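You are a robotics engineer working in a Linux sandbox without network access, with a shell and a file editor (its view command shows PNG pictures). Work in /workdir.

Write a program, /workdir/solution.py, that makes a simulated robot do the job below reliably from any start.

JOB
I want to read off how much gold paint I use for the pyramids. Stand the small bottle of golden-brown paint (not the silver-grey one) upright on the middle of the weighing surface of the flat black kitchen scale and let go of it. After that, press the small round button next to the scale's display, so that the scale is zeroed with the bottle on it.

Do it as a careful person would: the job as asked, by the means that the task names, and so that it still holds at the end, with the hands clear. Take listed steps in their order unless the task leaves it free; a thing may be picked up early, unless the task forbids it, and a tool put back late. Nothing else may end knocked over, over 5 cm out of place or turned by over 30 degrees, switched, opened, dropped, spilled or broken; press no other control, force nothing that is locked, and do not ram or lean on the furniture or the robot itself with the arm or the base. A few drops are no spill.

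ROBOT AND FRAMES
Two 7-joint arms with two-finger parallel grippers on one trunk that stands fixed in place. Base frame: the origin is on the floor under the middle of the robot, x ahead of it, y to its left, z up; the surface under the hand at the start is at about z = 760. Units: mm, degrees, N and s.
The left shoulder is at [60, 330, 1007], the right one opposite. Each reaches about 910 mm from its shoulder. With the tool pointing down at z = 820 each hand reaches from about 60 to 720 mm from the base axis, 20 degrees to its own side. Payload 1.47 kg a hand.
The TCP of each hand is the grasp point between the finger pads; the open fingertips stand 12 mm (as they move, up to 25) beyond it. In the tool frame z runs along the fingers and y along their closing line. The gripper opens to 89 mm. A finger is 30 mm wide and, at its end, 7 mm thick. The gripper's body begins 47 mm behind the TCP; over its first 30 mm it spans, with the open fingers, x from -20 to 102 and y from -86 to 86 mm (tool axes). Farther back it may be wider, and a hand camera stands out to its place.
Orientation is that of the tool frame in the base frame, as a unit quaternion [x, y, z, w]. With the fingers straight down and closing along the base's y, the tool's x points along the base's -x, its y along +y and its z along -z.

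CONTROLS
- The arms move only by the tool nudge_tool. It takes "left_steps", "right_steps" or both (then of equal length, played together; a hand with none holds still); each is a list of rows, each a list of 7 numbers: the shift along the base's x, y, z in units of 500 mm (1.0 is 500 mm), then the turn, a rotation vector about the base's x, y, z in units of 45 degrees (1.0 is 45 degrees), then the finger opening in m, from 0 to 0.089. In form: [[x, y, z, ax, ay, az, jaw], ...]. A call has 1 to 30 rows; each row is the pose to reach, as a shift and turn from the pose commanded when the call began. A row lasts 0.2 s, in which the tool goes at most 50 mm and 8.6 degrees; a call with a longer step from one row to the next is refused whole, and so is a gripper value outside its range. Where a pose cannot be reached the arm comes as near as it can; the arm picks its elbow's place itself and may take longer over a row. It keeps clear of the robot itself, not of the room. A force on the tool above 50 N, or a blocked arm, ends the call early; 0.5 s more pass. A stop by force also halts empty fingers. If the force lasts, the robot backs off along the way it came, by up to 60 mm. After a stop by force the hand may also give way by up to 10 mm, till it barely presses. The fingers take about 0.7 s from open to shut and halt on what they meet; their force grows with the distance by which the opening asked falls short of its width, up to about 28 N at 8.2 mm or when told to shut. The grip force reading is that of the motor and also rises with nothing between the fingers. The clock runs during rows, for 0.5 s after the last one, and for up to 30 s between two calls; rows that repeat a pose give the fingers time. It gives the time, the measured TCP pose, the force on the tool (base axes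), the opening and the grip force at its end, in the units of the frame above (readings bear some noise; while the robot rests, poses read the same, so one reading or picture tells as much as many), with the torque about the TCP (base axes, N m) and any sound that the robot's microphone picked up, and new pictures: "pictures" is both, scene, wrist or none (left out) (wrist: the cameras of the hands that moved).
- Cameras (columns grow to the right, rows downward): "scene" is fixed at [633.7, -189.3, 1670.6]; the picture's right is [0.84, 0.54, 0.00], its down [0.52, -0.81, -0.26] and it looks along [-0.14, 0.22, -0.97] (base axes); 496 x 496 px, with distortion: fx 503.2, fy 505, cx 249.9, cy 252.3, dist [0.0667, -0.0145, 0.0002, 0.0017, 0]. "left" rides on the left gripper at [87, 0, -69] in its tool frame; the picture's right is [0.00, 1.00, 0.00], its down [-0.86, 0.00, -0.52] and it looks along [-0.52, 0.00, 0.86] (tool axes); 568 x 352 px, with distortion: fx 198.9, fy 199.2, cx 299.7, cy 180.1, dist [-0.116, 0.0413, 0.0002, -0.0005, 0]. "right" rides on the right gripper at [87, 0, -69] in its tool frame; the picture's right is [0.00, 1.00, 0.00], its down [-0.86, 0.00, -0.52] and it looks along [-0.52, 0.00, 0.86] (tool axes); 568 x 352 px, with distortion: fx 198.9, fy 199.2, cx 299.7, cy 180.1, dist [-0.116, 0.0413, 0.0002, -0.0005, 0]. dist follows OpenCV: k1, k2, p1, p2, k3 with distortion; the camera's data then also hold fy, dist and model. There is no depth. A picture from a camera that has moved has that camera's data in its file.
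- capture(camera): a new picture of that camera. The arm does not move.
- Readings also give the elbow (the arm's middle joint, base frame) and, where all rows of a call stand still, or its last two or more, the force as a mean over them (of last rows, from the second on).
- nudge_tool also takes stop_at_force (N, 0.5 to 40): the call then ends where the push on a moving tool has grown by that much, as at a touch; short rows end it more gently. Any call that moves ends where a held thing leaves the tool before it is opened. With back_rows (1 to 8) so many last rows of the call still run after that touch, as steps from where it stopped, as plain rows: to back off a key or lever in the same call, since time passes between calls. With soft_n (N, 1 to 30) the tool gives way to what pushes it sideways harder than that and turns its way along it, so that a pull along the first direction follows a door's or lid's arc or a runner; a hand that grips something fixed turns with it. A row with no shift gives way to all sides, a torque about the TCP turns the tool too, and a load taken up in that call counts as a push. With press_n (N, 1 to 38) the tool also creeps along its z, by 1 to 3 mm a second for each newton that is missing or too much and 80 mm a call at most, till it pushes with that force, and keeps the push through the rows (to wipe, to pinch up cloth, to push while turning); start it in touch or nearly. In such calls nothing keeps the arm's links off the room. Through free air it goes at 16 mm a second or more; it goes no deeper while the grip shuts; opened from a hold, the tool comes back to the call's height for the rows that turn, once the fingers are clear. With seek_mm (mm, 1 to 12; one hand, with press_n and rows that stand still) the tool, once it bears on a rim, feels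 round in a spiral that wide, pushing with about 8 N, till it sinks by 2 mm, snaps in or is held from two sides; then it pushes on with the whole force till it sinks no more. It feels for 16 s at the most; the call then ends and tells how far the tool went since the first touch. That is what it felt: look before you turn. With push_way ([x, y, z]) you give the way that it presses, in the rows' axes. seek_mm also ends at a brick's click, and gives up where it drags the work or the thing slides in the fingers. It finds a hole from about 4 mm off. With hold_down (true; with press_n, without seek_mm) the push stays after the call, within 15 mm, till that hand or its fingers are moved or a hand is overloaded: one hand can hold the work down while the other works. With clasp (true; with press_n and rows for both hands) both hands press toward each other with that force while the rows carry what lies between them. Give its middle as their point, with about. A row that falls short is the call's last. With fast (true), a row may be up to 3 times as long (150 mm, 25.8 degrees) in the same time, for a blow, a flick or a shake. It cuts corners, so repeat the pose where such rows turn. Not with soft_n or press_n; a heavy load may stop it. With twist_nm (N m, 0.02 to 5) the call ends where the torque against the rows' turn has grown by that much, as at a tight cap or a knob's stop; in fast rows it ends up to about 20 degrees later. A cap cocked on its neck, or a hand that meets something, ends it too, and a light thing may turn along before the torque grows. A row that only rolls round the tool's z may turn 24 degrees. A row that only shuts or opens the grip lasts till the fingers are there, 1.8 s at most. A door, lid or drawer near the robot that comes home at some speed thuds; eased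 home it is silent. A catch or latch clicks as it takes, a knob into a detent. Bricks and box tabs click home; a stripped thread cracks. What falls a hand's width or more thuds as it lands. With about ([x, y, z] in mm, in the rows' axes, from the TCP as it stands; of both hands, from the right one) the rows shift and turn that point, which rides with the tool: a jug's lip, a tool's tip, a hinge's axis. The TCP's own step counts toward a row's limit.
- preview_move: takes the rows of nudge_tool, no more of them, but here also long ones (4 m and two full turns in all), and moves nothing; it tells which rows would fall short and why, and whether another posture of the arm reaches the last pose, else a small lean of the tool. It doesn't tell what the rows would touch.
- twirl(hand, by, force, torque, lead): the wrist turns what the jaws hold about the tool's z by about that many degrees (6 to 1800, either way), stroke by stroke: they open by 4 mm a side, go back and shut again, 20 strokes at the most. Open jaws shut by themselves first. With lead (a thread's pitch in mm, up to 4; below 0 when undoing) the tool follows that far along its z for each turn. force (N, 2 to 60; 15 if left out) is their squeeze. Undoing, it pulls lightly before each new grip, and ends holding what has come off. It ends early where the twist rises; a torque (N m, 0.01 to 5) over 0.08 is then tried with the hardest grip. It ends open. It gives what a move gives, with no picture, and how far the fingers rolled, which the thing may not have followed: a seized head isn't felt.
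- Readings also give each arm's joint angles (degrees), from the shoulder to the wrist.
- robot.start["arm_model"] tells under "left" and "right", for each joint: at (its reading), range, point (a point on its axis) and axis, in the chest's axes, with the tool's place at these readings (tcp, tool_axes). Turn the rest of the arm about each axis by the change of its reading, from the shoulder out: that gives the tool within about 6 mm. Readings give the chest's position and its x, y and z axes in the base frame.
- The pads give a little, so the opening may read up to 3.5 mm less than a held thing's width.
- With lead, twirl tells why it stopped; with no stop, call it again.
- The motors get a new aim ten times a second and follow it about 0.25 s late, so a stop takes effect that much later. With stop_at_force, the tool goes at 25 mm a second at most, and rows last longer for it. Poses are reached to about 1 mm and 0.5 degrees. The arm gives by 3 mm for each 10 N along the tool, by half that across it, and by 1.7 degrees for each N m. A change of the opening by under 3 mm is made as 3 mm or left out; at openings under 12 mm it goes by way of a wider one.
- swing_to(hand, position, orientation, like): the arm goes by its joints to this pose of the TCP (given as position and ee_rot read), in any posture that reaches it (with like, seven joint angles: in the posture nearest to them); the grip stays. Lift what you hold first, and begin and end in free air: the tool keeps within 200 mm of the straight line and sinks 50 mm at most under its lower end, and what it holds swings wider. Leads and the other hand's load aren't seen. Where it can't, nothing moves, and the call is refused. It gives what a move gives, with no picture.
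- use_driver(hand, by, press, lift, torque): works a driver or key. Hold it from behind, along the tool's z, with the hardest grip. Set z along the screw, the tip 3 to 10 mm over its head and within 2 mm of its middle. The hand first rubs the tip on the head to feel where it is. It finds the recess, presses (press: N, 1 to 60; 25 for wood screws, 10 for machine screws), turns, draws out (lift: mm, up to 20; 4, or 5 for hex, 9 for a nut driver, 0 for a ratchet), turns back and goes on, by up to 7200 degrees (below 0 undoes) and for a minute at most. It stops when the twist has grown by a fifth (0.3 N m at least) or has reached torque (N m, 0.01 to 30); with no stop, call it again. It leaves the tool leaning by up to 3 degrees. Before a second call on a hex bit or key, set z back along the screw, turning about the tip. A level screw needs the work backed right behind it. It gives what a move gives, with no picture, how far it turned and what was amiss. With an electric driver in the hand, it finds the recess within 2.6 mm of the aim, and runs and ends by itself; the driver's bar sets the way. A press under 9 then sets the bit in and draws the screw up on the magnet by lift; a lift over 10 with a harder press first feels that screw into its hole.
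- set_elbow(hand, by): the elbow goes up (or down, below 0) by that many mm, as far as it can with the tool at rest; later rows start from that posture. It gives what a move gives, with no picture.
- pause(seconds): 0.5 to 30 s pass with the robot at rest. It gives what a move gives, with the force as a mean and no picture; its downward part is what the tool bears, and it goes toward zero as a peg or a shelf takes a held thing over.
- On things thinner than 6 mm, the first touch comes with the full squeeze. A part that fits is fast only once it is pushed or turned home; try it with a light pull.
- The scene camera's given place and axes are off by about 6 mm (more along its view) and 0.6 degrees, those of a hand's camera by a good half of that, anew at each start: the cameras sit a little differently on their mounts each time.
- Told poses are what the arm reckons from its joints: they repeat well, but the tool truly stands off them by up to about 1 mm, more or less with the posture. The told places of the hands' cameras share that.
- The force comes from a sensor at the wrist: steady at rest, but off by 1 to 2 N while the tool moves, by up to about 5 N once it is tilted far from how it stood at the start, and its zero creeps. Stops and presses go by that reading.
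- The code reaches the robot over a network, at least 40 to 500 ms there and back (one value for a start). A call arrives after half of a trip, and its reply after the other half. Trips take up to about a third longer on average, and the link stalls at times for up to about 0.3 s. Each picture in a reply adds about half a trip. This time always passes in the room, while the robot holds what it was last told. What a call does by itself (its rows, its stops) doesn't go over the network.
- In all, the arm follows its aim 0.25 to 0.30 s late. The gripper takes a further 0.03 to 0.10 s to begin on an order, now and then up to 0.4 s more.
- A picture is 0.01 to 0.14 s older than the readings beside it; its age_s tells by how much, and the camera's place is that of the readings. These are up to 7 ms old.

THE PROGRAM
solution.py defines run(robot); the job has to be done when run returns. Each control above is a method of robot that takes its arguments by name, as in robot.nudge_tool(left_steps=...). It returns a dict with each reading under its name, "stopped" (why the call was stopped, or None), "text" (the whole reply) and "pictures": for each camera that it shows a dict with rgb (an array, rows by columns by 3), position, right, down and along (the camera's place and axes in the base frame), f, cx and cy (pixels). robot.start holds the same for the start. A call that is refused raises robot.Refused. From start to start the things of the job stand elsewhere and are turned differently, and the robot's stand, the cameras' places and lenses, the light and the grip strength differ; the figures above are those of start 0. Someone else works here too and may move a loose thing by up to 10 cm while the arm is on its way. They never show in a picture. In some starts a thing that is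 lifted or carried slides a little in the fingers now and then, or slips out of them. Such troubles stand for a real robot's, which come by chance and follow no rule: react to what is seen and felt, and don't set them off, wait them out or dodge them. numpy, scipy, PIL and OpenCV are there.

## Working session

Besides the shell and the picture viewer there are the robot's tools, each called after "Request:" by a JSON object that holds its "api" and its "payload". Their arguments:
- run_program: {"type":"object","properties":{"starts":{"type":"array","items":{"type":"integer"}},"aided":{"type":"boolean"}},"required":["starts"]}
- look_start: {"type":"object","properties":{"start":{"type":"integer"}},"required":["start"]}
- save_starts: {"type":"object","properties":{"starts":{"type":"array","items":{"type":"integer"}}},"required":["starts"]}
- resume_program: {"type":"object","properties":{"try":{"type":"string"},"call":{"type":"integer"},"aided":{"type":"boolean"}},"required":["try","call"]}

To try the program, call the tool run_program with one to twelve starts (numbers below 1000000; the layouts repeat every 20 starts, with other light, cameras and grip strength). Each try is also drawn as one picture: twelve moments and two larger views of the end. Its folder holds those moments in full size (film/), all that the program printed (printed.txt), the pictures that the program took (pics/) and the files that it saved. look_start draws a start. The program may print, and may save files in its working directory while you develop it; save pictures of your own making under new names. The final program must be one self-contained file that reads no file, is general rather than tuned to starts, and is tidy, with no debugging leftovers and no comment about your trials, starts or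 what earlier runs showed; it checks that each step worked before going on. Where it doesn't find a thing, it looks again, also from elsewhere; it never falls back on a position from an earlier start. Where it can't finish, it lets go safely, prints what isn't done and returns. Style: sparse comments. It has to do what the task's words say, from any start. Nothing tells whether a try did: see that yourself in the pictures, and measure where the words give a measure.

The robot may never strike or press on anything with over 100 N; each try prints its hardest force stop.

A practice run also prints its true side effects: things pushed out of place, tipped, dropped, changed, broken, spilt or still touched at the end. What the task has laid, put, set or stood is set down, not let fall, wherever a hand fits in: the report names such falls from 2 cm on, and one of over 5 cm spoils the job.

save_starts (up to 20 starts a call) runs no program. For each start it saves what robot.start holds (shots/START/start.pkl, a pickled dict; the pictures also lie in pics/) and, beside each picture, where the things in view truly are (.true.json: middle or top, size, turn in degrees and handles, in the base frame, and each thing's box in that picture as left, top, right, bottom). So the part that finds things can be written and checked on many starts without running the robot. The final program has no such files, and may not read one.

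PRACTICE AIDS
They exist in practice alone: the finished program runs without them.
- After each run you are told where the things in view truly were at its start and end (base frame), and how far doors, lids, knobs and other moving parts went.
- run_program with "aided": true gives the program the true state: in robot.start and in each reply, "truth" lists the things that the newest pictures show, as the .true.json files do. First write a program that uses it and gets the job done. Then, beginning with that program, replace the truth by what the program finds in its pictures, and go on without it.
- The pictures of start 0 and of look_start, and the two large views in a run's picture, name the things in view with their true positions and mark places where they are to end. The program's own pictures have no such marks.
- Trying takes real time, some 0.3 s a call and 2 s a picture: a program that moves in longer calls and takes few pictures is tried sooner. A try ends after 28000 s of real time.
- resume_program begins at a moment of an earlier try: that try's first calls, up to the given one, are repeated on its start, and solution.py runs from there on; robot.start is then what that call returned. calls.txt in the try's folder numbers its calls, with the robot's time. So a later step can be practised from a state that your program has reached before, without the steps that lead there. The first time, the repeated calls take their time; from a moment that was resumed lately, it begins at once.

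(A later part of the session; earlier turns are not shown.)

View /workdir/dev/sheet.png

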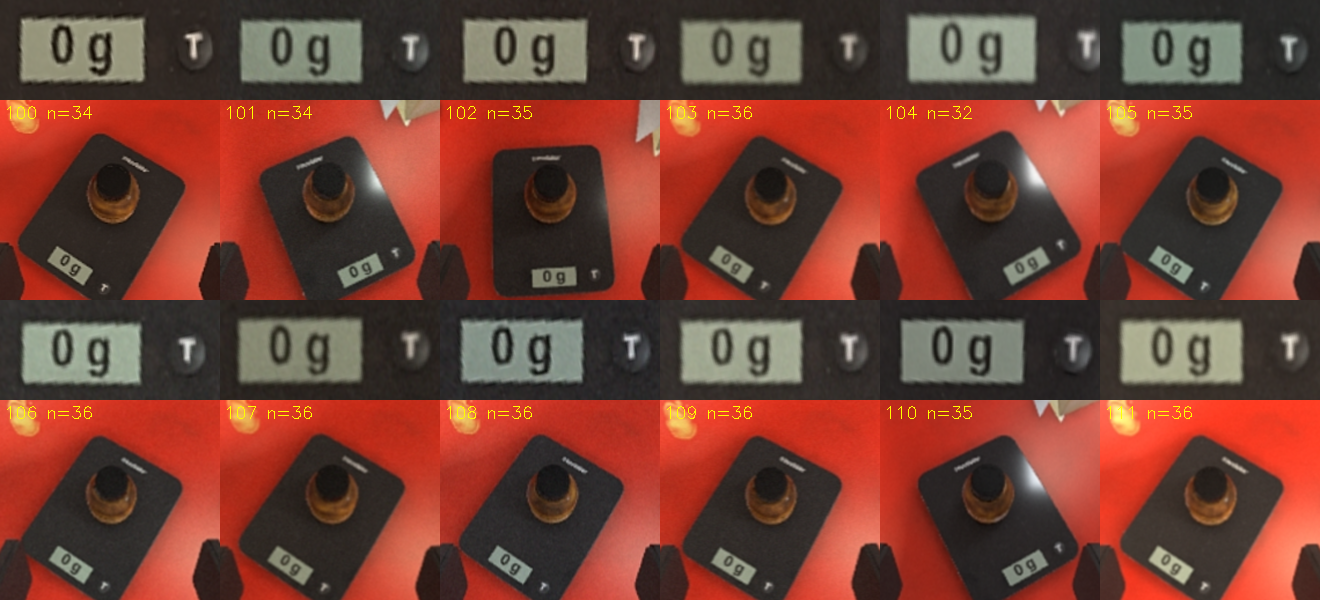

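Request:
{"api": "run_program", "payload": {"starts": [212,313,414,515,616,717,818,919,1012,1113,1214,1319]}}

```text
start 212: the program ran to its end; ended at 75 s after 36 calls; force stops 0; side effects: none; picture: runs/011_start212/film.png
truly, at the start (base frame, mm): gold paint bottle middle [757.0, 58.0, 807.0], turned 43.0 degrees; kitchen scale pan top [578.0, 0.0, 778.0], turned -90.0 degrees; kitchen scale tare button middle [474.0, -55.0, 779.0], slid to -0.0 (shut 0.0, open 2.0); kitchen scale middle [560.0, 0.0, 769.0], turned -90.0 degrees; gold paint cap middle [757.0, 58.0, 849.0], turned 43.0 degrees; folded gold pyramid middle [724.0, -292.0, 792.0], its own corners [[847.0, -300.0, 767.0], [847.0, -291.0, 767.0], [661.0, -182.0, 762.0], [655.0, -398.0, 762.0]], 73% lying open; wide flat brush middle [701.0, 330.0, 767.0], turned 2.0 degrees; dish of silver paint middle [760.0, 230.0, 774.0], turned -90.0 degrees; medium flat brush middle [706.0, 389.0, 766.0], turned -2.0 degrees
truly, at the end (base frame, mm): gold paint bottle middle [578.0, 1.0, 825.0], turned 37.0 degrees; kitchen scale tare button middle [474.0, -55.0, 779.0], slid to -0.0 (shut 0.0, open 2.0); gold paint cap middle [578.0, 1.0, 867.0], turned 37.0 degrees; kitchen scale middle [560.0, 0.0, 769.0], turned -90.0 degrees; wide flat brush middle [701.0, 330.0, 767.0], turned 2.0 degrees; medium flat brush middle [706.0, 389.0, 766.0], turned -2.0 degrees; dish of silver paint middle [760.0, 230.0, 774.0], turned -90.0 degrees; narrow flat brush middle [696.0, 443.0, 766.0], turned 4.0 degrees; folded gold pyramid middle [724.0, -292.0, 792.0], its own corners [[847.0, -300.0, 767.0], [847.0, -291.0, 767.0], [661.0, -182.0, 762.0], [655.0, -398.0, 762.0]],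 73% lying open; top silver blank middle [777.0, -289.0, 764.0], its own corners [[676.0, -151.0, 764.0], [622.0, -360.0, 761.0], [834.0, -414.0, 767.0], [892.0, -209.0, 766.0]], 100% lying open; dish of gold paint middle [860.0, 230.0, 774.0], turned -90.0 degrees; gold pyramid blank middle [785.0, -299.0, 763.0], its own corners [[650.0, -179.0, 762.0], [652.0, -392.0, 762.0], [863.0, -415.0, 764.0], [884.0, -201.0, 765.0]], 100% lying open; gold pyramid blank middle [784.0, -303.0, 761.0], its own corners [[654.0, -182.0, 761.0], [646.0, -402.0, 761.0], [865.0, -420.0, 762.0], [884.0, -199.0, 762.0]], 100% lying open
truly, parts that move: kitchen scale tare button slides from 0 (shut) to 2 (open) mm: -0 at the start, -0 to 1.5 on the way, -0 at the end

start 313: the program ran to its end; ended at 62 s after 32 calls; force stops 0; side effects: none; picture: runs/011_start313/film.png
truly, at the start (base frame, mm): gold paint bottle middle [912.0, 142.0, 807.0], turned -50.0 degrees; kitchen scale pan top [578.0, 100.0, 778.0], turned -90.0 degrees; kitchen scale tare button middle [474.0, 45.0, 779.0], slid to -0.0 (shut 0.0, open 2.0); kitchen scale middle [560.0, 100.0, 769.0], turned -90.0 degrees; folded gold pyramid middle [724.0, -192.0, 792.0], its own corners [[847.0, -200.0, 767.0], [847.0, -191.0, 767.0], [661.0, -82.0, 762.0], [655.0, -298.0, 762.0]], 73% lying open
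truly, at the end (base frame, mm): gold paint bottle middle [579.0, 99.0, 825.0], turned -59.0 degrees; kitchen scale pan top [578.0, 100.0, 778.0], turned -90.0 degrees; kitchen scale tare button middle [474.0, 45.0, 779.0], slid to -0.0 (shut 0.0, open 2.0); gold paint cap middle [579.0, 99.0, 867.0], turned -59.0 degrees; kitchen scale middle [560.0, 100.0, 769.0], turned -90.0 degrees; folded gold pyramid middle [724.0, -192.0, 792.0], its own corners [[847.0, -200.0, 767.0], [847.0, -191.0, 767.0], [661.0, -82.0, 762.0], [655.0, -298.0, 762.0]], 73% lying open; top silver blank middle [778.0, -189.0, 764.0], its own corners [[676.0, -51.0, 764.0], [622.0, -260.0, 761.0], [835.0, -313.0, 767.0], [892.0, -109.0, 766.0]], 100% lying open; gold pyramid blank middle [785.0, -199.0, 763.0], its own corners [[650.0, -79.0, 762.0], [652.0, -292.0, 762.0], [863.0, -315.0, 764.0], [884.0, -101.0, 765.0]], 100% lying open; gold pyramid blank middle [784.0, -203.0, 761.0], its own corners [[654.0, -82.0, 761.0], [646.0, -302.0, 761.0], [865.0, -319.0, 762.0], [884.0, -99.0, 762.0]], 100% lying open; silver pyramid blank middle [785.0, -206.0, 761.0], its own corners [[653.0, -84.0, 760.0], [649.0, -305.0, 760.0], [862.0, -322.0, 762.0], [889.0, -104.0, 761.0]], 100% lying open; silver pyramid blank middle [787.0, -203.0, 762.0], its own corners [[658.0, -82.0, 761.0], [642.0, -295.0, 762.0], [869.0, -318.0, 764.0], [891.0, -107.0, 764.0]], 100% lying open; silver pyramid blank middle [788.0, -205.0, 762.0], its own corners [[656.0, -84.0, 761.0], [648.0, -299.0, 761.0], [868.0, -320.0, 763.0], [892.0, -107.0, 763.0]], 100% lying open; dish of silver paint middle [760.0, 330.0, 774.0], turned -90.0 degrees; wide flat brush middle [701.0, 430.0, 767.0], turned 2.0 degrees
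truly, parts that move: kitchen scale tare button slides from 0 (shut) to 2 (open) mm: -0 at the start, -0 to 1.5 on the way, -0 at the end

start 414: the program ran to its end; ended at 70 s after 35 calls; force stops 0; side effects: none; picture: runs/011_start414/film.png
truly, at the start (base frame, mm): gold paint bottle middle [944.0, 320.0, 807.0], turned -1.0 degrees; kitchen scale pan top [578.0, 300.0, 778.0], turned -90.0 degrees; kitchen scale tare button middle [474.0, 245.0, 779.0], slid to -0.0 (shut 0.0, open 2.0); folded gold pyramid middle [724.0, 8.0, 792.0], its own corners [[847.0, 0.0, 767.0], [847.0, 9.0, 767.0], [661.0, 118.0, 762.0], [655.0, -98.0, 762.0]], 73% lying open; kitchen scale middle [560.0, 300.0, 769.0], turned -90.0 degrees; top silver blank middle [778.0, 11.0, 764.0], its own corners [[676.0, 149.0, 764.0], [622.0, -60.0, 761.0], [835.0, -114.0, 767.0], [892.0, 91.0, 766.0]], 100% lying open; gold pyramid blank middle [785.0, 1.0, 763.0], its own corners [[650.0, 121.0, 762.0], [652.0, -92.0, 762.0], [863.0, -115.0, 764.0], [884.0, 99.0, 765.0]], 100% lying open; gold pyramid blank middle [784.0, -3.0, 761.0], its own corners [[654.0, 118.0, 761.0], [646.0, -102.0, 761.0], [865.0, -120.0, 762.0], [884.0, 101.0, 762.0]], 100% lying open; silver pyramid blank middle [785.0, -6.0, 761.0], its own corners [[653.0, 116.0, 760.0], [649.0, -106.0, 760.0], [862.0, -122.0, 762.0], [889.0, 96.0, 761.0]], 100% lying open; silver pyramid blank middle [787.0, -3.0, 762.0], its own corners [[658.0, 118.0, 761.0], [642.0, -95.0, 762.0], [869.0, -118.0, 764.0], [891.0, 93.0, 764.0]], 100% lying open; silver pyramid blank middle [788.0, -5.0, 762.0], its own corners [[656.0, 116.0, 761.0], [648.0, -99.0, 761.0], [868.0, -120.0, 763.0], [892.0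, 93.0, 763.0]], 100% lying open; dish of silver paint middle [760.0, 530.0, 774.0], turned -90.0 degrees; wide flat brush middle [701.0, 630.0, 767.0], turned 2.0 degrees
truly, at the end (base frame, mm): gold paint bottle middle [580.0, 298.0, 825.0], turned -4.0 degrees; kitchen scale pan top [578.0, 300.0, 778.0], turned -90.0 degrees; kitchen scale tare button middle [474.0, 245.0, 779.0], slid to -0.0 (shut 0.0, open 2.0); gold paint cap middle [580.0, 298.0, 867.0], turned -4.0 degrees; kitchen scale middle [560.0, 300.0, 769.0], turned -90.0 degrees; folded gold pyramid middle [724.0, 8.0, 792.0], its own corners [[847.0, 0.0, 767.0], [847.0, 9.0, 767.0], [661.0, 118.0, 762.0], [655.0, -98.0, 762.0]], 73% lying open; top silver blank middle [778.0, 11.0, 764.0], its own corners [[676.0, 149.0, 764.0], [622.0, -60.0, 761.0], [835.0, -114.0, 767.0], [892.0, 91.0, 766.0]], 100% lying open; gold pyramid blank middle [785.0, 1.0, 763.0], its own corners [[650.0, 121.0, 762.0], [652.0, -92.0, 762.0], [863.0, -115.0, 764.0], [884.0, 99.0, 765.0]], 100% lying open; gold pyramid blank middle [784.0, -3.0, 761.0], its own corners [[654.0, 118.0, 761.0], [646.0, -102.0, 761.0], [865.0, -120.0, 762.0], [884.0, 101.0, 762.0]], 100% lying open; silver pyramid blank middle [785.0, -6.0, 761.0], its own corners [[653.0, 116.0, 760.0], [649.0, -106.0, 760.0], [862.0, -122.0, 762.0], [889.0, 96.0, 761.0]], 100% lying open; silver pyramid blank middle [787.0, -3.0, 762.0], its own corners [[658.0, 118.0, 761.0], [642.0, -95.0, 762.0], [869.0, -118.0, 764.0], [891.0, 93.0, 764.0]], 100% lying open; silver pyramid blank middle [788.0, -5.0, 762.0], its own corners [[656.0, 116.0, 761.0], [648.0, -99.0, 761.0], [868.0, -120.0, 763.0], [892.0, 93.0, 763.0]], 100% lying open; dish of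 silver paint middle [760.0, 530.0, 774.0], turned -90.0 degrees
truly, parts that move: kitchen scale tare button slides from 0 (shut) to 2 (open) mm: -0 at the start, -0 to 1.6 on the way, -0 at the end

start 515: the program ran to its end; ended at 75 s after 36 calls; force stops 0; side effects: none; picture: runs/011_start515/film.png
truly, at the start (base frame, mm): gold paint bottle middle [809.0, 54.0, 807.0], turned 101.0 degrees; kitchen scale pan top [578.0, 0.0, 778.0], turned -90.0 degrees; kitchen scale tare button middle [474.0, -55.0, 779.0], slid to -0.0 (shut 0.0, open 2.0); kitchen scale middle [560.0, 0.0, 769.0], turned -90.0 degrees; folded gold pyramid middle [724.0, -292.0, 792.0], its own corners [[847.0, -300.0, 767.0], [847.0, -291.0, 767.0], [661.0, -182.0, 762.0], [655.0, -398.0, 762.0]], 73% lying open; top silver blank middle [777.0, -289.0, 764.0], its own corners [[676.0, -151.0, 764.0], [622.0, -360.0, 761.0], [834.0, -414.0, 767.0], [892.0, -209.0, 766.0]], 100% lying open; gold pyramid blank middle [785.0, -299.0, 763.0], its own corners [[650.0, -179.0, 762.0], [652.0, -392.0, 762.0], [863.0, -415.0, 764.0], [884.0, -201.0, 765.0]], 100% lying open; gold pyramid blank middle [784.0, -303.0, 761.0], its own corners [[654.0, -182.0, 761.0], [646.0, -402.0, 761.0], [865.0, -420.0, 762.0], [884.0, -199.0, 762.0]], 100% lying open; silver pyramid blank middle [785.0, -306.0, 761.0], its own corners [[653.0, -184.0, 760.0], [649.0, -406.0, 760.0], [862.0, -422.0, 762.0], [889.0, -204.0, 761.0]], 100% lying open; silver pyramid blank middle [787.0, -303.0, 762.0], its own corners [[658.0, -182.0, 761.0], [642.0, -395.0, 762.0], [869.0, -418.0, 764.0], [891.0, -207.0, 764.0]], 100% lying open; silver pyramid blank middle [788.0, -305.0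, 762.0], its own corners [[656.0, -184.0, 761.0], [648.0, -399.0, 761.0], [868.0, -420.0, 763.0], [892.0, -207.0, 763.0]], 100% lying open; dish of silver paint middle [760.0, 230.0, 774.0], turned -90.0 degrees; gold paint cap middle [809.0, 54.0, 849.0], turned 101.0 degrees; wide flat brush middle [701.0, 330.0, 767.0], turned 2.0 degrees; medium flat brush middle [706.0, 389.0, 766.0], turned -2.0 degrees
truly, at the end (base frame, mm): gold paint bottle middle [581.0, -1.0, 825.0], turned 89.0 degrees; kitchen scale tare button middle [474.0, -55.0, 779.0], slid to -0.0 (shut 0.0, open 2.0); gold paint cap middle [581.0, -1.0, 867.0], turned 89.0 degrees; kitchen scale middle [560.0, 0.0, 769.0], turned -90.0 degrees; wide flat brush middle [701.0, 330.0, 767.0], turned 2.0 degrees; medium flat brush middle [706.0, 389.0, 766.0], turned -2.0 degrees; dish of silver paint middle [760.0, 230.0, 774.0], turned -90.0 degrees; narrow flat brush middle [696.0, 443.0, 766.0], turned 4.0 degrees; folded gold pyramid middle [724.0, -292.0, 792.0], its own corners [[847.0, -300.0, 767.0], [847.0, -291.0, 767.0], [661.0, -182.0, 762.0], [655.0, -398.0, 762.0]], 73% lying open; top silver blank middle [777.0, -289.0, 764.0], its own corners [[676.0, -151.0, 764.0], [622.0, -360.0, 761.0], [834.0, -414.0, 767.0], [892.0, -209.0, 766.0]], 100% lying open; dish of gold paint middle [860.0, 230.0, 774.0], turned -90.0 degrees; gold pyramid blank middle [785.0, -299.0, 763.0], its own corners [[650.0, -179.0, 762.0], [652.0, -392.0, 762.0], [863.0, -415.0, 764.0], [884.0, -201.0, 765.0]], 100% lying open; gold pyramid blank middle [784.0, -303.0, 761.0], its own corners [[654.0, -182.0, 761.0], [646.0, -402.0, 761.0], [865.0, -420.0, 762.0], [884.0, -199.0, 762.0]], 100% lying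 open
truly, parts that move: kitchen scale tare button slides from 0 (shut) to 2 (open) mm: -0 at the start, -0 to 1.6 on the way, -0 at the end

start 616: the program ran to its end; ended at 66 s after 36 calls; force stops 0; side effects: none; picture: runs/011_start616/film.png
truly, at the start (base frame, mm): gold paint bottle middle [737.0, 103.0, 807.0], turned 121.0 degrees; kitchen scale pan top [578.0, 0.0, 778.0], turned -90.0 degrees; kitchen scale tare button middle [474.0, -55.0, 779.0], slid to -0.0 (shut 0.0, open 2.0); kitchen scale middle [560.0, 0.0, 769.0], turned -90.0 degrees; folded gold pyramid middle [724.0, -292.0, 792.0], its own corners [[847.0, -300.0, 767.0], [847.0, -291.0, 767.0], [661.0, -182.0, 762.0], [655.0, -398.0, 762.0]], 73% lying open; gold paint cap middle [737.0, 103.0, 849.0], turned 121.0 degrees; wide flat brush middle [701.0, 330.0, 767.0], turned 2.0 degrees; top silver blank middle [777.0, -289.0, 764.0], its own corners [[676.0, -151.0, 764.0], [622.0, -360.0, 761.0], [834.0, -414.0, 767.0], [892.0, -209.0, 766.0]], 100% lying open; dish of silver paint middle [760.0, 230.0, 774.0], turned -90.0 degrees; gold pyramid blank middle [785.0, -299.0, 763.0], its own corners [[650.0, -179.0, 762.0], [652.0, -392.0, 762.0], [863.0, -415.0, 764.0], [884.0, -201.0, 765.0]], 100% lying open
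truly, at the end (base frame, mm): gold paint bottle middle [582.0, -2.0, 825.0], turned 113.0 degrees; kitchen scale tare button middle [474.0, -55.0, 779.0], slid to -0.0 (shut 0.0, open 2.0); gold paint cap middle [582.0, -2.0, 867.0], turned 113.0 degrees; kitchen scale middle [560.0, 0.0, 769.0], turned -90.0 degrees; wide flat brush middle [701.0, 330.0, 767.0], turned 2.0 degrees; medium flat brush middle [706.0, 389.0, 766.0], turned -2.0 degrees; dish of silver paint middle [760.0, 230.0, 774.0], turned -90.0 degrees; narrow flat brush middle [696.0, 443.0, 766.0], turned 4.0 degrees; folded gold pyramid middle [724.0, -292.0, 792.0], its own corners [[847.0, -300.0, 767.0], [847.0, -291.0, 767.0], [661.0, -182.0, 762.0], [655.0, -398.0, 762.0]], 73% lying open; top silver blank middle [777.0, -289.0, 764.0], its own corners [[676.0, -151.0, 764.0], [622.0, -360.0, 761.0], [834.0, -414.0, 767.0], [892.0, -209.0, 766.0]], 100% lying open; dish of gold paint middle [860.0, 230.0, 774.0], turned -90.0 degrees; gold pyramid blank middle [785.0, -299.0, 763.0], its own corners [[650.0, -179.0, 762.0], [652.0, -392.0, 762.0], [863.0, -415.0, 764.0], [884.0, -201.0, 765.0]], 100% lying open; gold pyramid blank middle [784.0, -303.0, 761.0], its own corners [[654.0, -182.0, 761.0], [646.0, -402.0, 761.0], [865.0, -420.0, 762.0], [884.0, -199.0, 762.0]], 100% lying open
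truly, parts that move: kitchen scale tare button slides from 0 (shut) to 2 (open) mm: -0 at the start, -0 to 1.5 on the way, -0 at the end

start 717: the program ran to its end; ended at 68 s after 32 calls; force stops 0; side effects: none; picture: runs/011_start717/film.png
truly, at the start (base frame, mm): gold paint bottle middle [876.0, -5.0, 807.0], turned 17.0 degrees; kitchen scale pan top [578.0, 0.0, 778.0], turned -90.0 degrees; kitchen scale tare button middle [474.0, -55.0, 779.0], slid to -0.0 (shut 0.0, open 2.0); folded gold pyramid middle [724.0, -292.0, 792.0], its own corners [[847.0, -300.0, 767.0], [847.0, -291.0, 767.0], [661.0, -182.0, 762.0], [655.0, -398.0, 762.0]], 73% lying open; top silver blank middle [777.0, -289.0, 764.0], its own corners [[676.0, -151.0, 764.0], [622.0, -360.0, 761.0], [834.0, -414.0, 767.0], [892.0, -209.0, 766.0]], 100% lying open; gold pyramid blank middle [785.0, -299.0, 763.0], its own corners [[650.0, -179.0, 762.0], [652.0, -392.0, 762.0], [863.0, -415.0, 764.0], [884.0, -201.0, 765.0]], 100% lying open; gold pyramid blank middle [784.0, -303.0, 761.0], its own corners [[654.0, -182.0, 761.0], [646.0, -402.0, 761.0], [865.0, -420.0, 762.0], [884.0, -199.0, 762.0]], 100% lying open; silver pyramid blank middle [785.0, -306.0, 761.0], its own corners [[653.0, -184.0, 760.0], [649.0, -406.0, 760.0], [862.0, -422.0, 762.0], [889.0, -204.0, 761.0]], 100% lying open; silver pyramid blank middle [787.0, -303.0, 762.0], its own corners [[658.0, -182.0, 761.0], [642.0, -395.0, 762.0], [869.0, -418.0, 764.0], [891.0, -207.0, 764.0]], 100% lying open; silver pyramid blank middle [788.0, -305.0, 762.0], its own corners [[656.0, -184.0, 761.0], [648.0, -399.0, 761.0], [868.0, -420.0, 763.0], [892.0, -207.0, 763.0]], 100%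 lying open; kitchen scale middle [560.0, 0.0, 769.0], turned -90.0 degrees; wide flat brush middle [701.0, 330.0, 767.0], turned 2.0 degrees; dish of silver paint middle [760.0, 230.0, 774.0], turned -90.0 degrees; gold paint cap middle [876.0, -5.0, 849.0], turned 17.0 degrees; medium flat brush middle [706.0, 389.0, 766.0], turned -2.0 degrees
truly, at the end (base frame, mm): gold paint bottle middle [578.0, 0.0, 825.0], turned 32.0 degrees; kitchen scale pan top [578.0, 0.0, 778.0], turned -90.0 degrees; kitchen scale tare button middle [474.0, -55.0, 779.0], slid to -0.0 (shut 0.0, open 2.0); gold paint cap middle [578.0, 0.0, 867.0], turned 32.0 degrees; kitchen scale middle [560.0, 0.0, 769.0], turned -90.0 degrees; wide flat brush middle [701.0, 330.0, 767.0], turned 2.0 degrees; medium flat brush middle [706.0, 389.0, 766.0], turned -2.0 degrees; dish of silver paint middle [760.0, 230.0, 774.0], turned -90.0 degrees; narrow flat brush middle [696.0, 443.0, 766.0], turned 4.0 degrees; folded gold pyramid middle [724.0, -292.0, 792.0], its own corners [[847.0, -300.0, 767.0], [847.0, -291.0, 767.0], [661.0, -182.0, 762.0], [655.0, -398.0, 762.0]], 73% lying open; dish of gold paint middle [860.0, 230.0, 774.0], turned -90.0 degrees; top silver blank middle [777.0, -289.0, 764.0], its own corners [[676.0, -151.0, 764.0], [622.0, -360.0, 761.0], [834.0, -414.0, 767.0], [892.0, -209.0, 766.0]], 100% lying open; gold pyramid blank middle [785.0, -299.0, 763.0], its own corners [[650.0, -179.0, 762.0], [652.0, -392.0, 762.0], [863.0, -415.0, 764.0], [884.0, -201.0, 765.0]], 100% lying open; gold pyramid blank middle [784.0, -303.0, 761.0], its own corners [[654.0, -182.0, 761.0], [646.0, -402.0, 761.0], [865.0, -420.0, 762.0], [884.0, -199.0, 762.0]], 100% lying open
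truly, parts that move: kitchen scale tare button slides from 0 (shut) to 2 (open) mm: -0 at the start, -0 to 1.6 on the way, -0 at the end

start 818: the program ran to its end; ended at 57 s after 34 calls; force stops 0; side effects: none; picture: runs/011_start818/film.png
truly, at the start (base frame, mm): gold paint bottle middle [794.0, -83.0, 807.0], turned 177.0 degrees; kitchen scale pan top [578.0, -50.0, 778.0], turned -90.0 degrees; kitchen scale tare button middle [474.0, -105.0, 779.0], slid to -0.0 (shut 0.0, open 2.0); kitchen scale middle [560.0, -50.0, 769.0], turned -90.0 degrees
truly, at the end (base frame, mm): gold paint bottle middle [580.0, -49.0, 825.0], turned -174.0 degrees; kitchen scale pan top [578.0, -50.0, 778.0], turned -90.0 degrees; kitchen scale tare button middle [474.0, -105.0, 779.0], slid to -0.0 (shut 0.0, open 2.0); gold paint cap middle [580.0, -49.0, 867.0], turned -174.0 degrees; kitchen scale middle [560.0, -50.0, 769.0], turned -90.0 degrees; wide flat brush middle [701.0, 280.0, 767.0], turned 2.0 degrees; medium flat brush middle [706.0, 339.0, 766.0], turned -2.0 degrees; dish of silver paint middle [760.0, 180.0, 774.0], turned -90.0 degrees; narrow flat brush middle [696.0, 393.0, 766.0], turned 4.0 degrees; folded gold pyramid middle [724.0, -342.0, 792.0], its own corners [[847.0, -350.0, 767.0], [847.0, -341.0, 767.0], [661.0, -232.0, 762.0], [655.0, -448.0, 762.0]], 73% lying open; dish of gold paint middle [860.0, 180.0, 774.0], turned -90.0 degrees; top silver blank middle [777.0, -339.0, 764.0], its own corners [[676.0, -201.0, 764.0], [622.0, -410.0, 761.0], [834.0, -464.0, 767.0], [892.0, -259.0, 766.0]], 100% lying open
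truly, parts that move: kitchen scale tare button slides from 0 (shut) to 2 (open) mm: -0 at the start, -0 to 1.5 on the way, -0 at the end

start 919: the program ran to its end; ended at 60 s after 34 calls; force stops 0; side effects: none; picture: runs/011_start919/film.png
truly, at the start (base frame, mm): gold paint bottle middle [906.0, -112.0, 807.0], turned -119.0 degrees; kitchen scale pan top [578.0, -100.0, 778.0], turned -90.0 degrees; kitchen scale tare button middle [474.0, -155.0, 779.0], slid to -0.0 (shut 0.0, open 2.0); folded gold pyramid middle [724.0, -392.0, 792.0], its own corners [[847.0, -400.0, 767.0], [847.0, -391.0, 767.0], [661.0, -282.0, 762.0], [655.0, -498.0, 762.0]], 73% lying open; top silver blank middle [778.0, -389.0, 764.0], its own corners [[676.0, -251.0, 764.0], [622.0, -460.0, 761.0], [835.0, -513.0, 767.0], [892.0, -309.0, 766.0]], 100% lying open; kitchen scale middle [560.0, -100.0, 769.0], turned -90.0 degrees; gold pyramid blank middle [785.0, -399.0, 763.0], its own corners [[650.0, -279.0, 762.0], [652.0, -492.0, 762.0], [863.0, -515.0, 764.0], [884.0, -301.0, 765.0]], 100% lying open; gold pyramid blank middle [784.0, -403.0, 761.0], its own corners [[654.0, -282.0, 761.0], [646.0, -502.0, 761.0], [865.0, -519.0, 762.0], [884.0, -299.0, 762.0]], 100% lying open; silver pyramid blank middle [785.0, -406.0, 761.0], its own corners [[653.0, -284.0, 760.0], [649.0, -505.0, 760.0], [862.0, -522.0, 762.0], [889.0, -304.0, 761.0]], 100% lying open; silver pyramid blank middle [787.0, -403.0, 762.0], its own corners [[658.0, -282.0, 761.0], [642.0, -495.0, 762.0], [869.0, -518.0, 764.0], [891.0, -307.0, 764.0]], 100% lying open; silver pyramid blank middle [788.0, -405.0, 762.0], its own corners [[656.0, -284.0, 761.0], [648.0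, -499.0, 761.0], [868.0, -520.0, 763.0], [892.0, -307.0, 763.0]], 100% lying open; wide flat brush middle [701.0, 230.0, 767.0], turned 2.0 degrees; dish of silver paint middle [760.0, 130.0, 774.0], turned -90.0 degrees; medium flat brush middle [706.0, 289.0, 766.0], turned -2.0 degrees; narrow flat brush middle [696.0, 343.0, 766.0], turned 4.0 degrees; gold paint cap middle [906.0, -112.0, 849.0], turned -120.0 degrees
truly, at the end (base frame, mm): gold paint bottle middle [580.0, -96.0, 825.0], turned -109.0 degrees; kitchen scale pan top [578.0, -100.0, 778.0], turned -90.0 degrees; kitchen scale tare button middle [474.0, -155.0, 779.0], slid to -0.0 (shut 0.0, open 2.0); gold paint cap middle [580.0, -96.0, 867.0], turned -109.0 degrees; kitchen scale middle [560.0, -100.0, 769.0], turned -90.0 degrees; wide flat brush middle [701.0, 230.0, 767.0], turned 2.0 degrees; medium flat brush middle [706.0, 289.0, 766.0], turned -2.0 degrees; dish of silver paint middle [760.0, 130.0, 774.0], turned -90.0 degrees; narrow flat brush middle [696.0, 343.0, 766.0], turned 4.0 degrees; folded gold pyramid middle [724.0, -392.0, 792.0], its own corners [[847.0, -400.0, 767.0], [847.0, -391.0, 767.0], [661.0, -282.0, 762.0], [655.0, -498.0, 762.0]], 73% lying open; dish of gold paint middle [860.0, 130.0, 774.0], turned -90.0 degrees; top silver blank middle [778.0, -389.0, 764.0], its own corners [[676.0, -251.0, 764.0], [622.0, -460.0, 761.0], [835.0, -513.0, 767.0], [892.0, -309.0, 766.0]], 100% lying open
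truly, parts that move: kitchen scale tare button slides from 0 (shut) to 2 (open) mm: -0 at the start, -0 to 1.5 on the way, -0 at the end

start 1012: the program ran to its end; ended at 63 s after 36 calls; force stops 0; side effects: none; picture: runs/011_start1012/film.png
truly, at the start (base frame, mm): gold paint bottle middle [757.0, 58.0, 807.0], turned 43.0 degrees; kitchen scale pan top [578.0, 0.0, 778.0], turned -90.0 degrees; kitchen scale tare button middle [474.0, -55.0, 779.0], slid to -0.0 (shut 0.0, open 2.0); kitchen scale middle [560.0, 0.0, 769.0], turned -90.0 degrees; gold paint cap middle [757.0, 58.0, 849.0], turned 43.0 degrees; dish of silver paint middle [760.0, 230.0, 774.0], turned -90.0 degrees; wide flat brush middle [701.0, 330.0, 767.0], turned 2.0 degrees; folded gold pyramid middle [724.0, -292.0, 792.0], its own corners [[847.0, -300.0, 767.0], [847.0, -291.0, 767.0], [661.0, -182.0, 762.0], [655.0, -398.0, 762.0]], 73% lying open; medium flat brush middle [706.0, 389.0, 766.0], turned -2.0 degrees; narrow flat brush middle [696.0, 443.0, 766.0], turned 4.0 degrees
truly, at the end (base frame, mm): gold paint bottle middle [583.0, -1.0, 825.0], turned 32.0 degrees; kitchen scale tare button middle [474.0, -55.0, 779.0], slid to -0.0 (shut 0.0, open 2.0); gold paint cap middle [583.0, -1.0, 867.0], turned 32.0 degrees; kitchen scale middle [560.0, 0.0, 769.0], turned -90.0 degrees; wide flat brush middle [701.0, 330.0, 767.0], turned 2.0 degrees; medium flat brush middle [706.0, 389.0, 766.0], turned -2.0 degrees; dish of silver paint middle [760.0, 230.0, 774.0], turned -90.0 degrees; narrow flat brush middle [696.0, 443.0, 766.0], turned 4.0 degrees; folded gold pyramid middle [724.0, -292.0, 792.0], its own corners [[847.0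, -300.0, 767.0], [847.0, -291.0, 767.0], [661.0, -182.0, 762.0], [655.0, -398.0, 762.0]], 73% lying open; top silver blank middle [777.0, -289.0, 764.0], its own corners [[676.0, -151.0, 764.0], [622.0, -360.0, 761.0], [834.0, -414.0, 767.0], [892.0, -209.0, 766.0]], 100% lying open; dish of gold paint middle [860.0, 230.0, 774.0], turned -90.0 degrees; gold pyramid blank middle [785.0, -299.0, 763.0], its own corners [[650.0, -179.0, 762.0], [652.0, -392.0, 762.0], [863.0, -415.0, 764.0], [884.0, -201.0, 765.0]], 100% lying open; gold pyramid blank middle [784.0, -303.0, 761.0], its own corners [[654.0, -182.0, 761.0], [646.0, -402.0, 761.0], [865.0, -420.0, 762.0], [884.0, -199.0, 762.0]], 100% lying open
truly, parts that move: kitchen scale tare button slides from 0 (shut) to 2 (open) mm: -0 at the start, -0 to 1.5 on the way, -0 at the end

start 1113: the program ran to its end; ended at 75 s after 34 calls; force stops 0; side effects: none; picture: runs/011_start1113/film.png
truly, at the start (base frame, mm): gold paint bottle middle [912.0, 142.0, 807.0], turned -50.0 degrees; kitchen scale pan top [578.0, 100.0, 778.0], turned -90.0 degrees; kitchen scale tare button middle [474.0, 45.0, 779.0], slid to -0.0 (shut 0.0, open 2.0); kitchen scale middle [560.0, 100.0, 769.0], turned -90.0 degrees; folded gold pyramid middle [724.0, -192.0, 792.0], its own corners [[847.0, -200.0, 767.0], [847.0, -191.0, 767.0], [661.0, -82.0, 762.0], [655.0, -298.0, 762.0]], 73% lying open; top silver blank middle [778.0, -189.0, 764.0], its own corners [[676.0, -51.0, 764.0], [622.0, -260.0, 761.0], [834.0, -314.0, 767.0], [892.0, -109.0, 766.0]], 100% lying open; gold pyramid blank middle [785.0, -199.0, 763.0], its own corners [[650.0, -79.0, 762.0], [652.0, -292.0, 762.0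], [863.0, -315.0, 764.0], [884.0, -101.0, 765.0]], 100% lying open; gold pyramid blank middle [784.0, -203.0, 761.0], its own corners [[654.0, -82.0, 761.0], [646.0, -302.0, 761.0], [865.0, -320.0, 762.0], [884.0, -99.0, 762.0]], 100% lying open; silver pyramid blank middle [785.0, -206.0, 761.0], its own corners [[653.0, -84.0, 760.0], [649.0, -306.0, 760.0], [862.0, -322.0, 762.0], [889.0, -104.0, 761.0]], 100% lying open; silver pyramid blank middle [787.0, -203.0, 762.0], its own corners [[658.0, -82.0, 761.0], [642.0, -295.0, 762.0], [869.0, -318.0, 764.0], [891.0, -107.0, 764.0]], 100% lying open; silver pyramid blank middle [788.0, -205.0, 762.0], its own corners [[656.0, -84.0, 761.0], [648.0, -299.0, 761.0], [868.0, -320.0, 763.0], [892.0, -107.0, 763.0]], 100% lying open
truly, at the end (base frame, mm): gold paint bottle middle [580.0, 100.0, 825.0], turned -62.0 degrees; kitchen scale pan top [578.0, 100.0, 778.0], turned -90.0 degrees; kitchen scale tare button middle [474.0, 45.0, 779.0], slid to -0.0 (shut 0.0, open 2.0); gold paint cap middle [580.0, 100.0, 867.0], turned -62.0 degrees; kitchen scale middle [560.0, 100.0, 769.0], turned -90.0 degrees; folded gold pyramid middle [724.0, -192.0, 792.0], its own corners [[847.0, -200.0, 767.0], [847.0, -191.0, 767.0], [661.0, -82.0, 762.0], [655.0, -298.0, 762.0]], 73% lying open; top silver blank middle [778.0, -189.0, 764.0], its own corners [[676.0, -51.0, 764.0], [622.0, -260.0, 761.0], [834.0, -314.0, 767.0], [892.0, -109.0, 766.0]], 100% lying open; gold pyramid blank middle [785.0, -199.0, 763.0], its own corners [[650.0, -79.0, 762.0], [652.0, -292.0, 762.0], [863.0, -315.0, 764.0], [884.0, -101.0, 765.0]], 100% lying open; gold pyramid blank middle [784.0, -203.0, 761.0], its own corners [[654.0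, -82.0, 761.0], [646.0, -302.0, 761.0], [865.0, -320.0, 762.0], [884.0, -99.0, 762.0]], 100% lying open; silver pyramid blank middle [785.0, -206.0, 761.0], its own corners [[653.0, -84.0, 760.0], [649.0, -306.0, 760.0], [862.0, -322.0, 762.0], [889.0, -104.0, 761.0]], 100% lying open; silver pyramid blank middle [787.0, -203.0, 762.0], its own corners [[658.0, -82.0, 761.0], [642.0, -295.0, 762.0], [869.0, -318.0, 764.0], [891.0, -107.0, 764.0]], 100% lying open; silver pyramid blank middle [788.0, -205.0, 762.0], its own corners [[656.0, -84.0, 761.0], [648.0, -299.0, 761.0], [868.0, -320.0, 763.0], [892.0, -107.0, 763.0]], 100% lying open; dish of silver paint middle [760.0, 330.0, 774.0], turned -90.0 degrees; wide flat brush middle [701.0, 430.0, 767.0], turned 2.0 degrees
truly, parts that move: kitchen scale tare button slides from 0 (shut) to 2 (open) mm: -0 at the start, -0 to 1.5 on the way, -0 at the end

start 1214: the program ran to its end; ended at 74 s after 35 calls; force stops 0; side effects: none; picture: runs/011_start1214/film.png
truly, at the start (base frame, mm): gold paint bottle middle [944.0, 320.0, 807.0], turned -1.0 degrees; kitchen scale pan top [578.0, 300.0, 778.0], turned -90.0 degrees; kitchen scale tare button middle [474.0, 245.0, 779.0], slid to -0.0 (shut 0.0, open 2.0); folded gold pyramid middle [724.0, 8.0, 792.0], its own corners [[847.0, 0.0, 767.0], [847.0, 9.0, 767.0], [661.0, 118.0, 762.0], [655.0, -98.0, 762.0]], 73% lying open; kitchen scale middle [560.0, 300.0, 769.0], turned -90.0 degrees; top silver blank middle [778.0, 11.0, 764.0], its own corners [[676.0, 149.0, 764.0], [622.0, -60.0, 761.0], [835.0, -114.0, 767.0], [892.0, 91.0, 766.0]], 100% lying open; gold pyramid blank middle [785.0, 1.0, 763.0], its own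 corners [[650.0, 121.0, 762.0], [652.0, -92.0, 762.0], [863.0, -115.0, 764.0], [884.0, 99.0, 765.0]], 100% lying open; gold pyramid blank middle [784.0, -3.0, 761.0], its own corners [[654.0, 118.0, 761.0], [646.0, -102.0, 761.0], [865.0, -120.0, 762.0], [884.0, 101.0, 762.0]], 100% lying open; silver pyramid blank middle [785.0, -6.0, 761.0], its own corners [[653.0, 116.0, 760.0], [649.0, -106.0, 760.0], [862.0, -122.0, 762.0], [889.0, 96.0, 761.0]], 100% lying open; silver pyramid blank middle [787.0, -3.0, 762.0], its own corners [[658.0, 118.0, 761.0], [642.0, -95.0, 762.0], [869.0, -118.0, 764.0], [891.0, 93.0, 764.0]], 100% lying open; silver pyramid blank middle [788.0, -5.0, 762.0], its own corners [[656.0, 116.0, 761.0], [648.0, -99.0, 761.0], [868.0, -120.0, 763.0], [892.0, 93.0, 763.0]], 100% lying open
truly, at the end (base frame, mm): gold paint bottle middle [579.0, 301.0, 825.0], turned -3.0 degrees; kitchen scale pan top [578.0, 300.0, 778.0], turned -90.0 degrees; kitchen scale tare button middle [474.0, 245.0, 779.0], slid to -0.0 (shut 0.0, open 2.0); gold paint cap middle [579.0, 301.0, 867.0], turned -3.0 degrees; kitchen scale middle [560.0, 300.0, 769.0], turned -90.0 degrees; folded gold pyramid middle [724.0, 8.0, 792.0], its own corners [[847.0, 0.0, 767.0], [847.0, 9.0, 767.0], [661.0, 118.0, 762.0], [655.0, -98.0, 762.0]], 73% lying open; top silver blank middle [778.0, 11.0, 764.0], its own corners [[676.0, 149.0, 764.0], [622.0, -60.0, 761.0], [835.0, -114.0, 767.0], [892.0, 91.0, 766.0]], 100% lying open; gold pyramid blank middle [785.0, 1.0, 763.0], its own corners [[650.0, 121.0, 762.0], [652.0, -92.0, 762.0], [863.0, -115.0, 764.0], [884.0, 99.0, 765.0]], 100% lying open; gold pyramid blank middle [784.0, -3.0, 761.0], its own corners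 [[654.0, 118.0, 761.0], [646.0, -102.0, 761.0], [865.0, -120.0, 762.0], [884.0, 101.0, 762.0]], 100% lying open; silver pyramid blank middle [785.0, -6.0, 761.0], its own corners [[653.0, 116.0, 760.0], [649.0, -106.0, 760.0], [862.0, -122.0, 762.0], [889.0, 96.0, 761.0]], 100% lying open; silver pyramid blank middle [787.0, -3.0, 762.0], its own corners [[658.0, 118.0, 761.0], [642.0, -95.0, 762.0], [869.0, -118.0, 764.0], [891.0, 93.0, 764.0]], 100% lying open; silver pyramid blank middle [788.0, -5.0, 762.0], its own corners [[656.0, 116.0, 761.0], [648.0, -99.0, 761.0], [868.0, -120.0, 763.0], [892.0, 93.0, 763.0]], 100% lying open; dish of silver paint middle [760.0, 530.0, 774.0], turned -90.0 degrees
truly, parts that move: kitchen scale tare button slides from 0 (shut) to 2 (open) mm: -0 at the start, -0 to 1.5 on the way, -0 at the end

start 1319: the program ran to its end; ended at 60 s after 34 calls; force stops 0; side effects: none; picture: runs/011_start1319/film.png
truly, at the start (base frame, mm): gold paint bottle middle [906.0, -112.0, 807.0], turned -120.0 degrees; kitchen scale pan top [578.0, -100.0, 778.0], turned -90.0 degrees; kitchen scale tare button middle [474.0, -155.0, 779.0], slid to -0.0 (shut 0.0, open 2.0); kitchen scale middle [560.0, -100.0, 769.0], turned -90.0 degrees; folded gold pyramid middle [724.0, -392.0, 792.0], its own corners [[847.0, -400.0, 767.0], [847.0, -391.0, 767.0], [661.0, -282.0, 762.0], [655.0, -498.0, 762.0]], 73% lying open
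truly, at the end (base frame, mm): gold paint bottle middle [582.0, -98.0, 825.0], turned -110.0 degrees; kitchen scale pan top [578.0, -100.0, 778.0], turned -90.0 degrees; kitchen scale tare button middle [474.0, -155.0, 779.0], slid to -0.0 (shut 0.0, open 2.0); gold paint cap middle [582.0, -98.0, 867.0], turned -110.0 degrees; kitchen scale middle [560.0, -100.0, 769.0], turned -90.0 degrees; wide flat brush middle [701.0, 230.0, 767.0], turned 2.0 degrees; medium flat brush middle [706.0, 289.0, 766.0], turned -2.0 degrees; dish of silver paint middle [760.0, 130.0, 774.0], turned -90.0 degrees; narrow flat brush middle [696.0, 343.0, 766.0], turned 4.0 degrees; folded gold pyramid middle [724.0, -392.0, 792.0], its own corners [[847.0, -400.0, 767.0], [847.0, -391.0, 767.0], [661.0, -282.0, 762.0], [655.0, -498.0, 762.0]], 73% lying open; dish of gold paint middle [860.0, 130.0, 774.0], turned -90.0 degrees; top silver blank middle [777.0, -389.0, 764.0], its own corners [[676.0, -251.0, 764.0], [622.0, -460.0, 761.0], [834.0, -514.0, 767.0], [892.0, -309.0, 766.0]], 100% lying open
truly, parts that move: kitchen scale tare button slides from 0 (shut) to 2 (open) mm: -0 at the start, -0 to 1.6 on the way, -0 at the end
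```

```bash
cd /workdir && python3 dev/endsheet.py 'runs/011_*'; cat runs/010_*/printed.txt runs/011_*/printed.txt | wc -c; for d in runs/010_* runs/011_*; do echo -n "$(grep -c nudge_tool $d/calls.txt)/$(grep -c capture $d/calls.txt) "; cmp -s $d/solution.py solution.py || echo DIFF $d; done; echo
```

```text
0
16/10 16/10 16/11 16/10 16/10 16/10 16/10 16/10 16/10 16/10 16/11 16/10 16/10 16/10 16/11 16/10 16/10 16/10 16/11 16/10 16/10 16/10 16/10 16/10 
```

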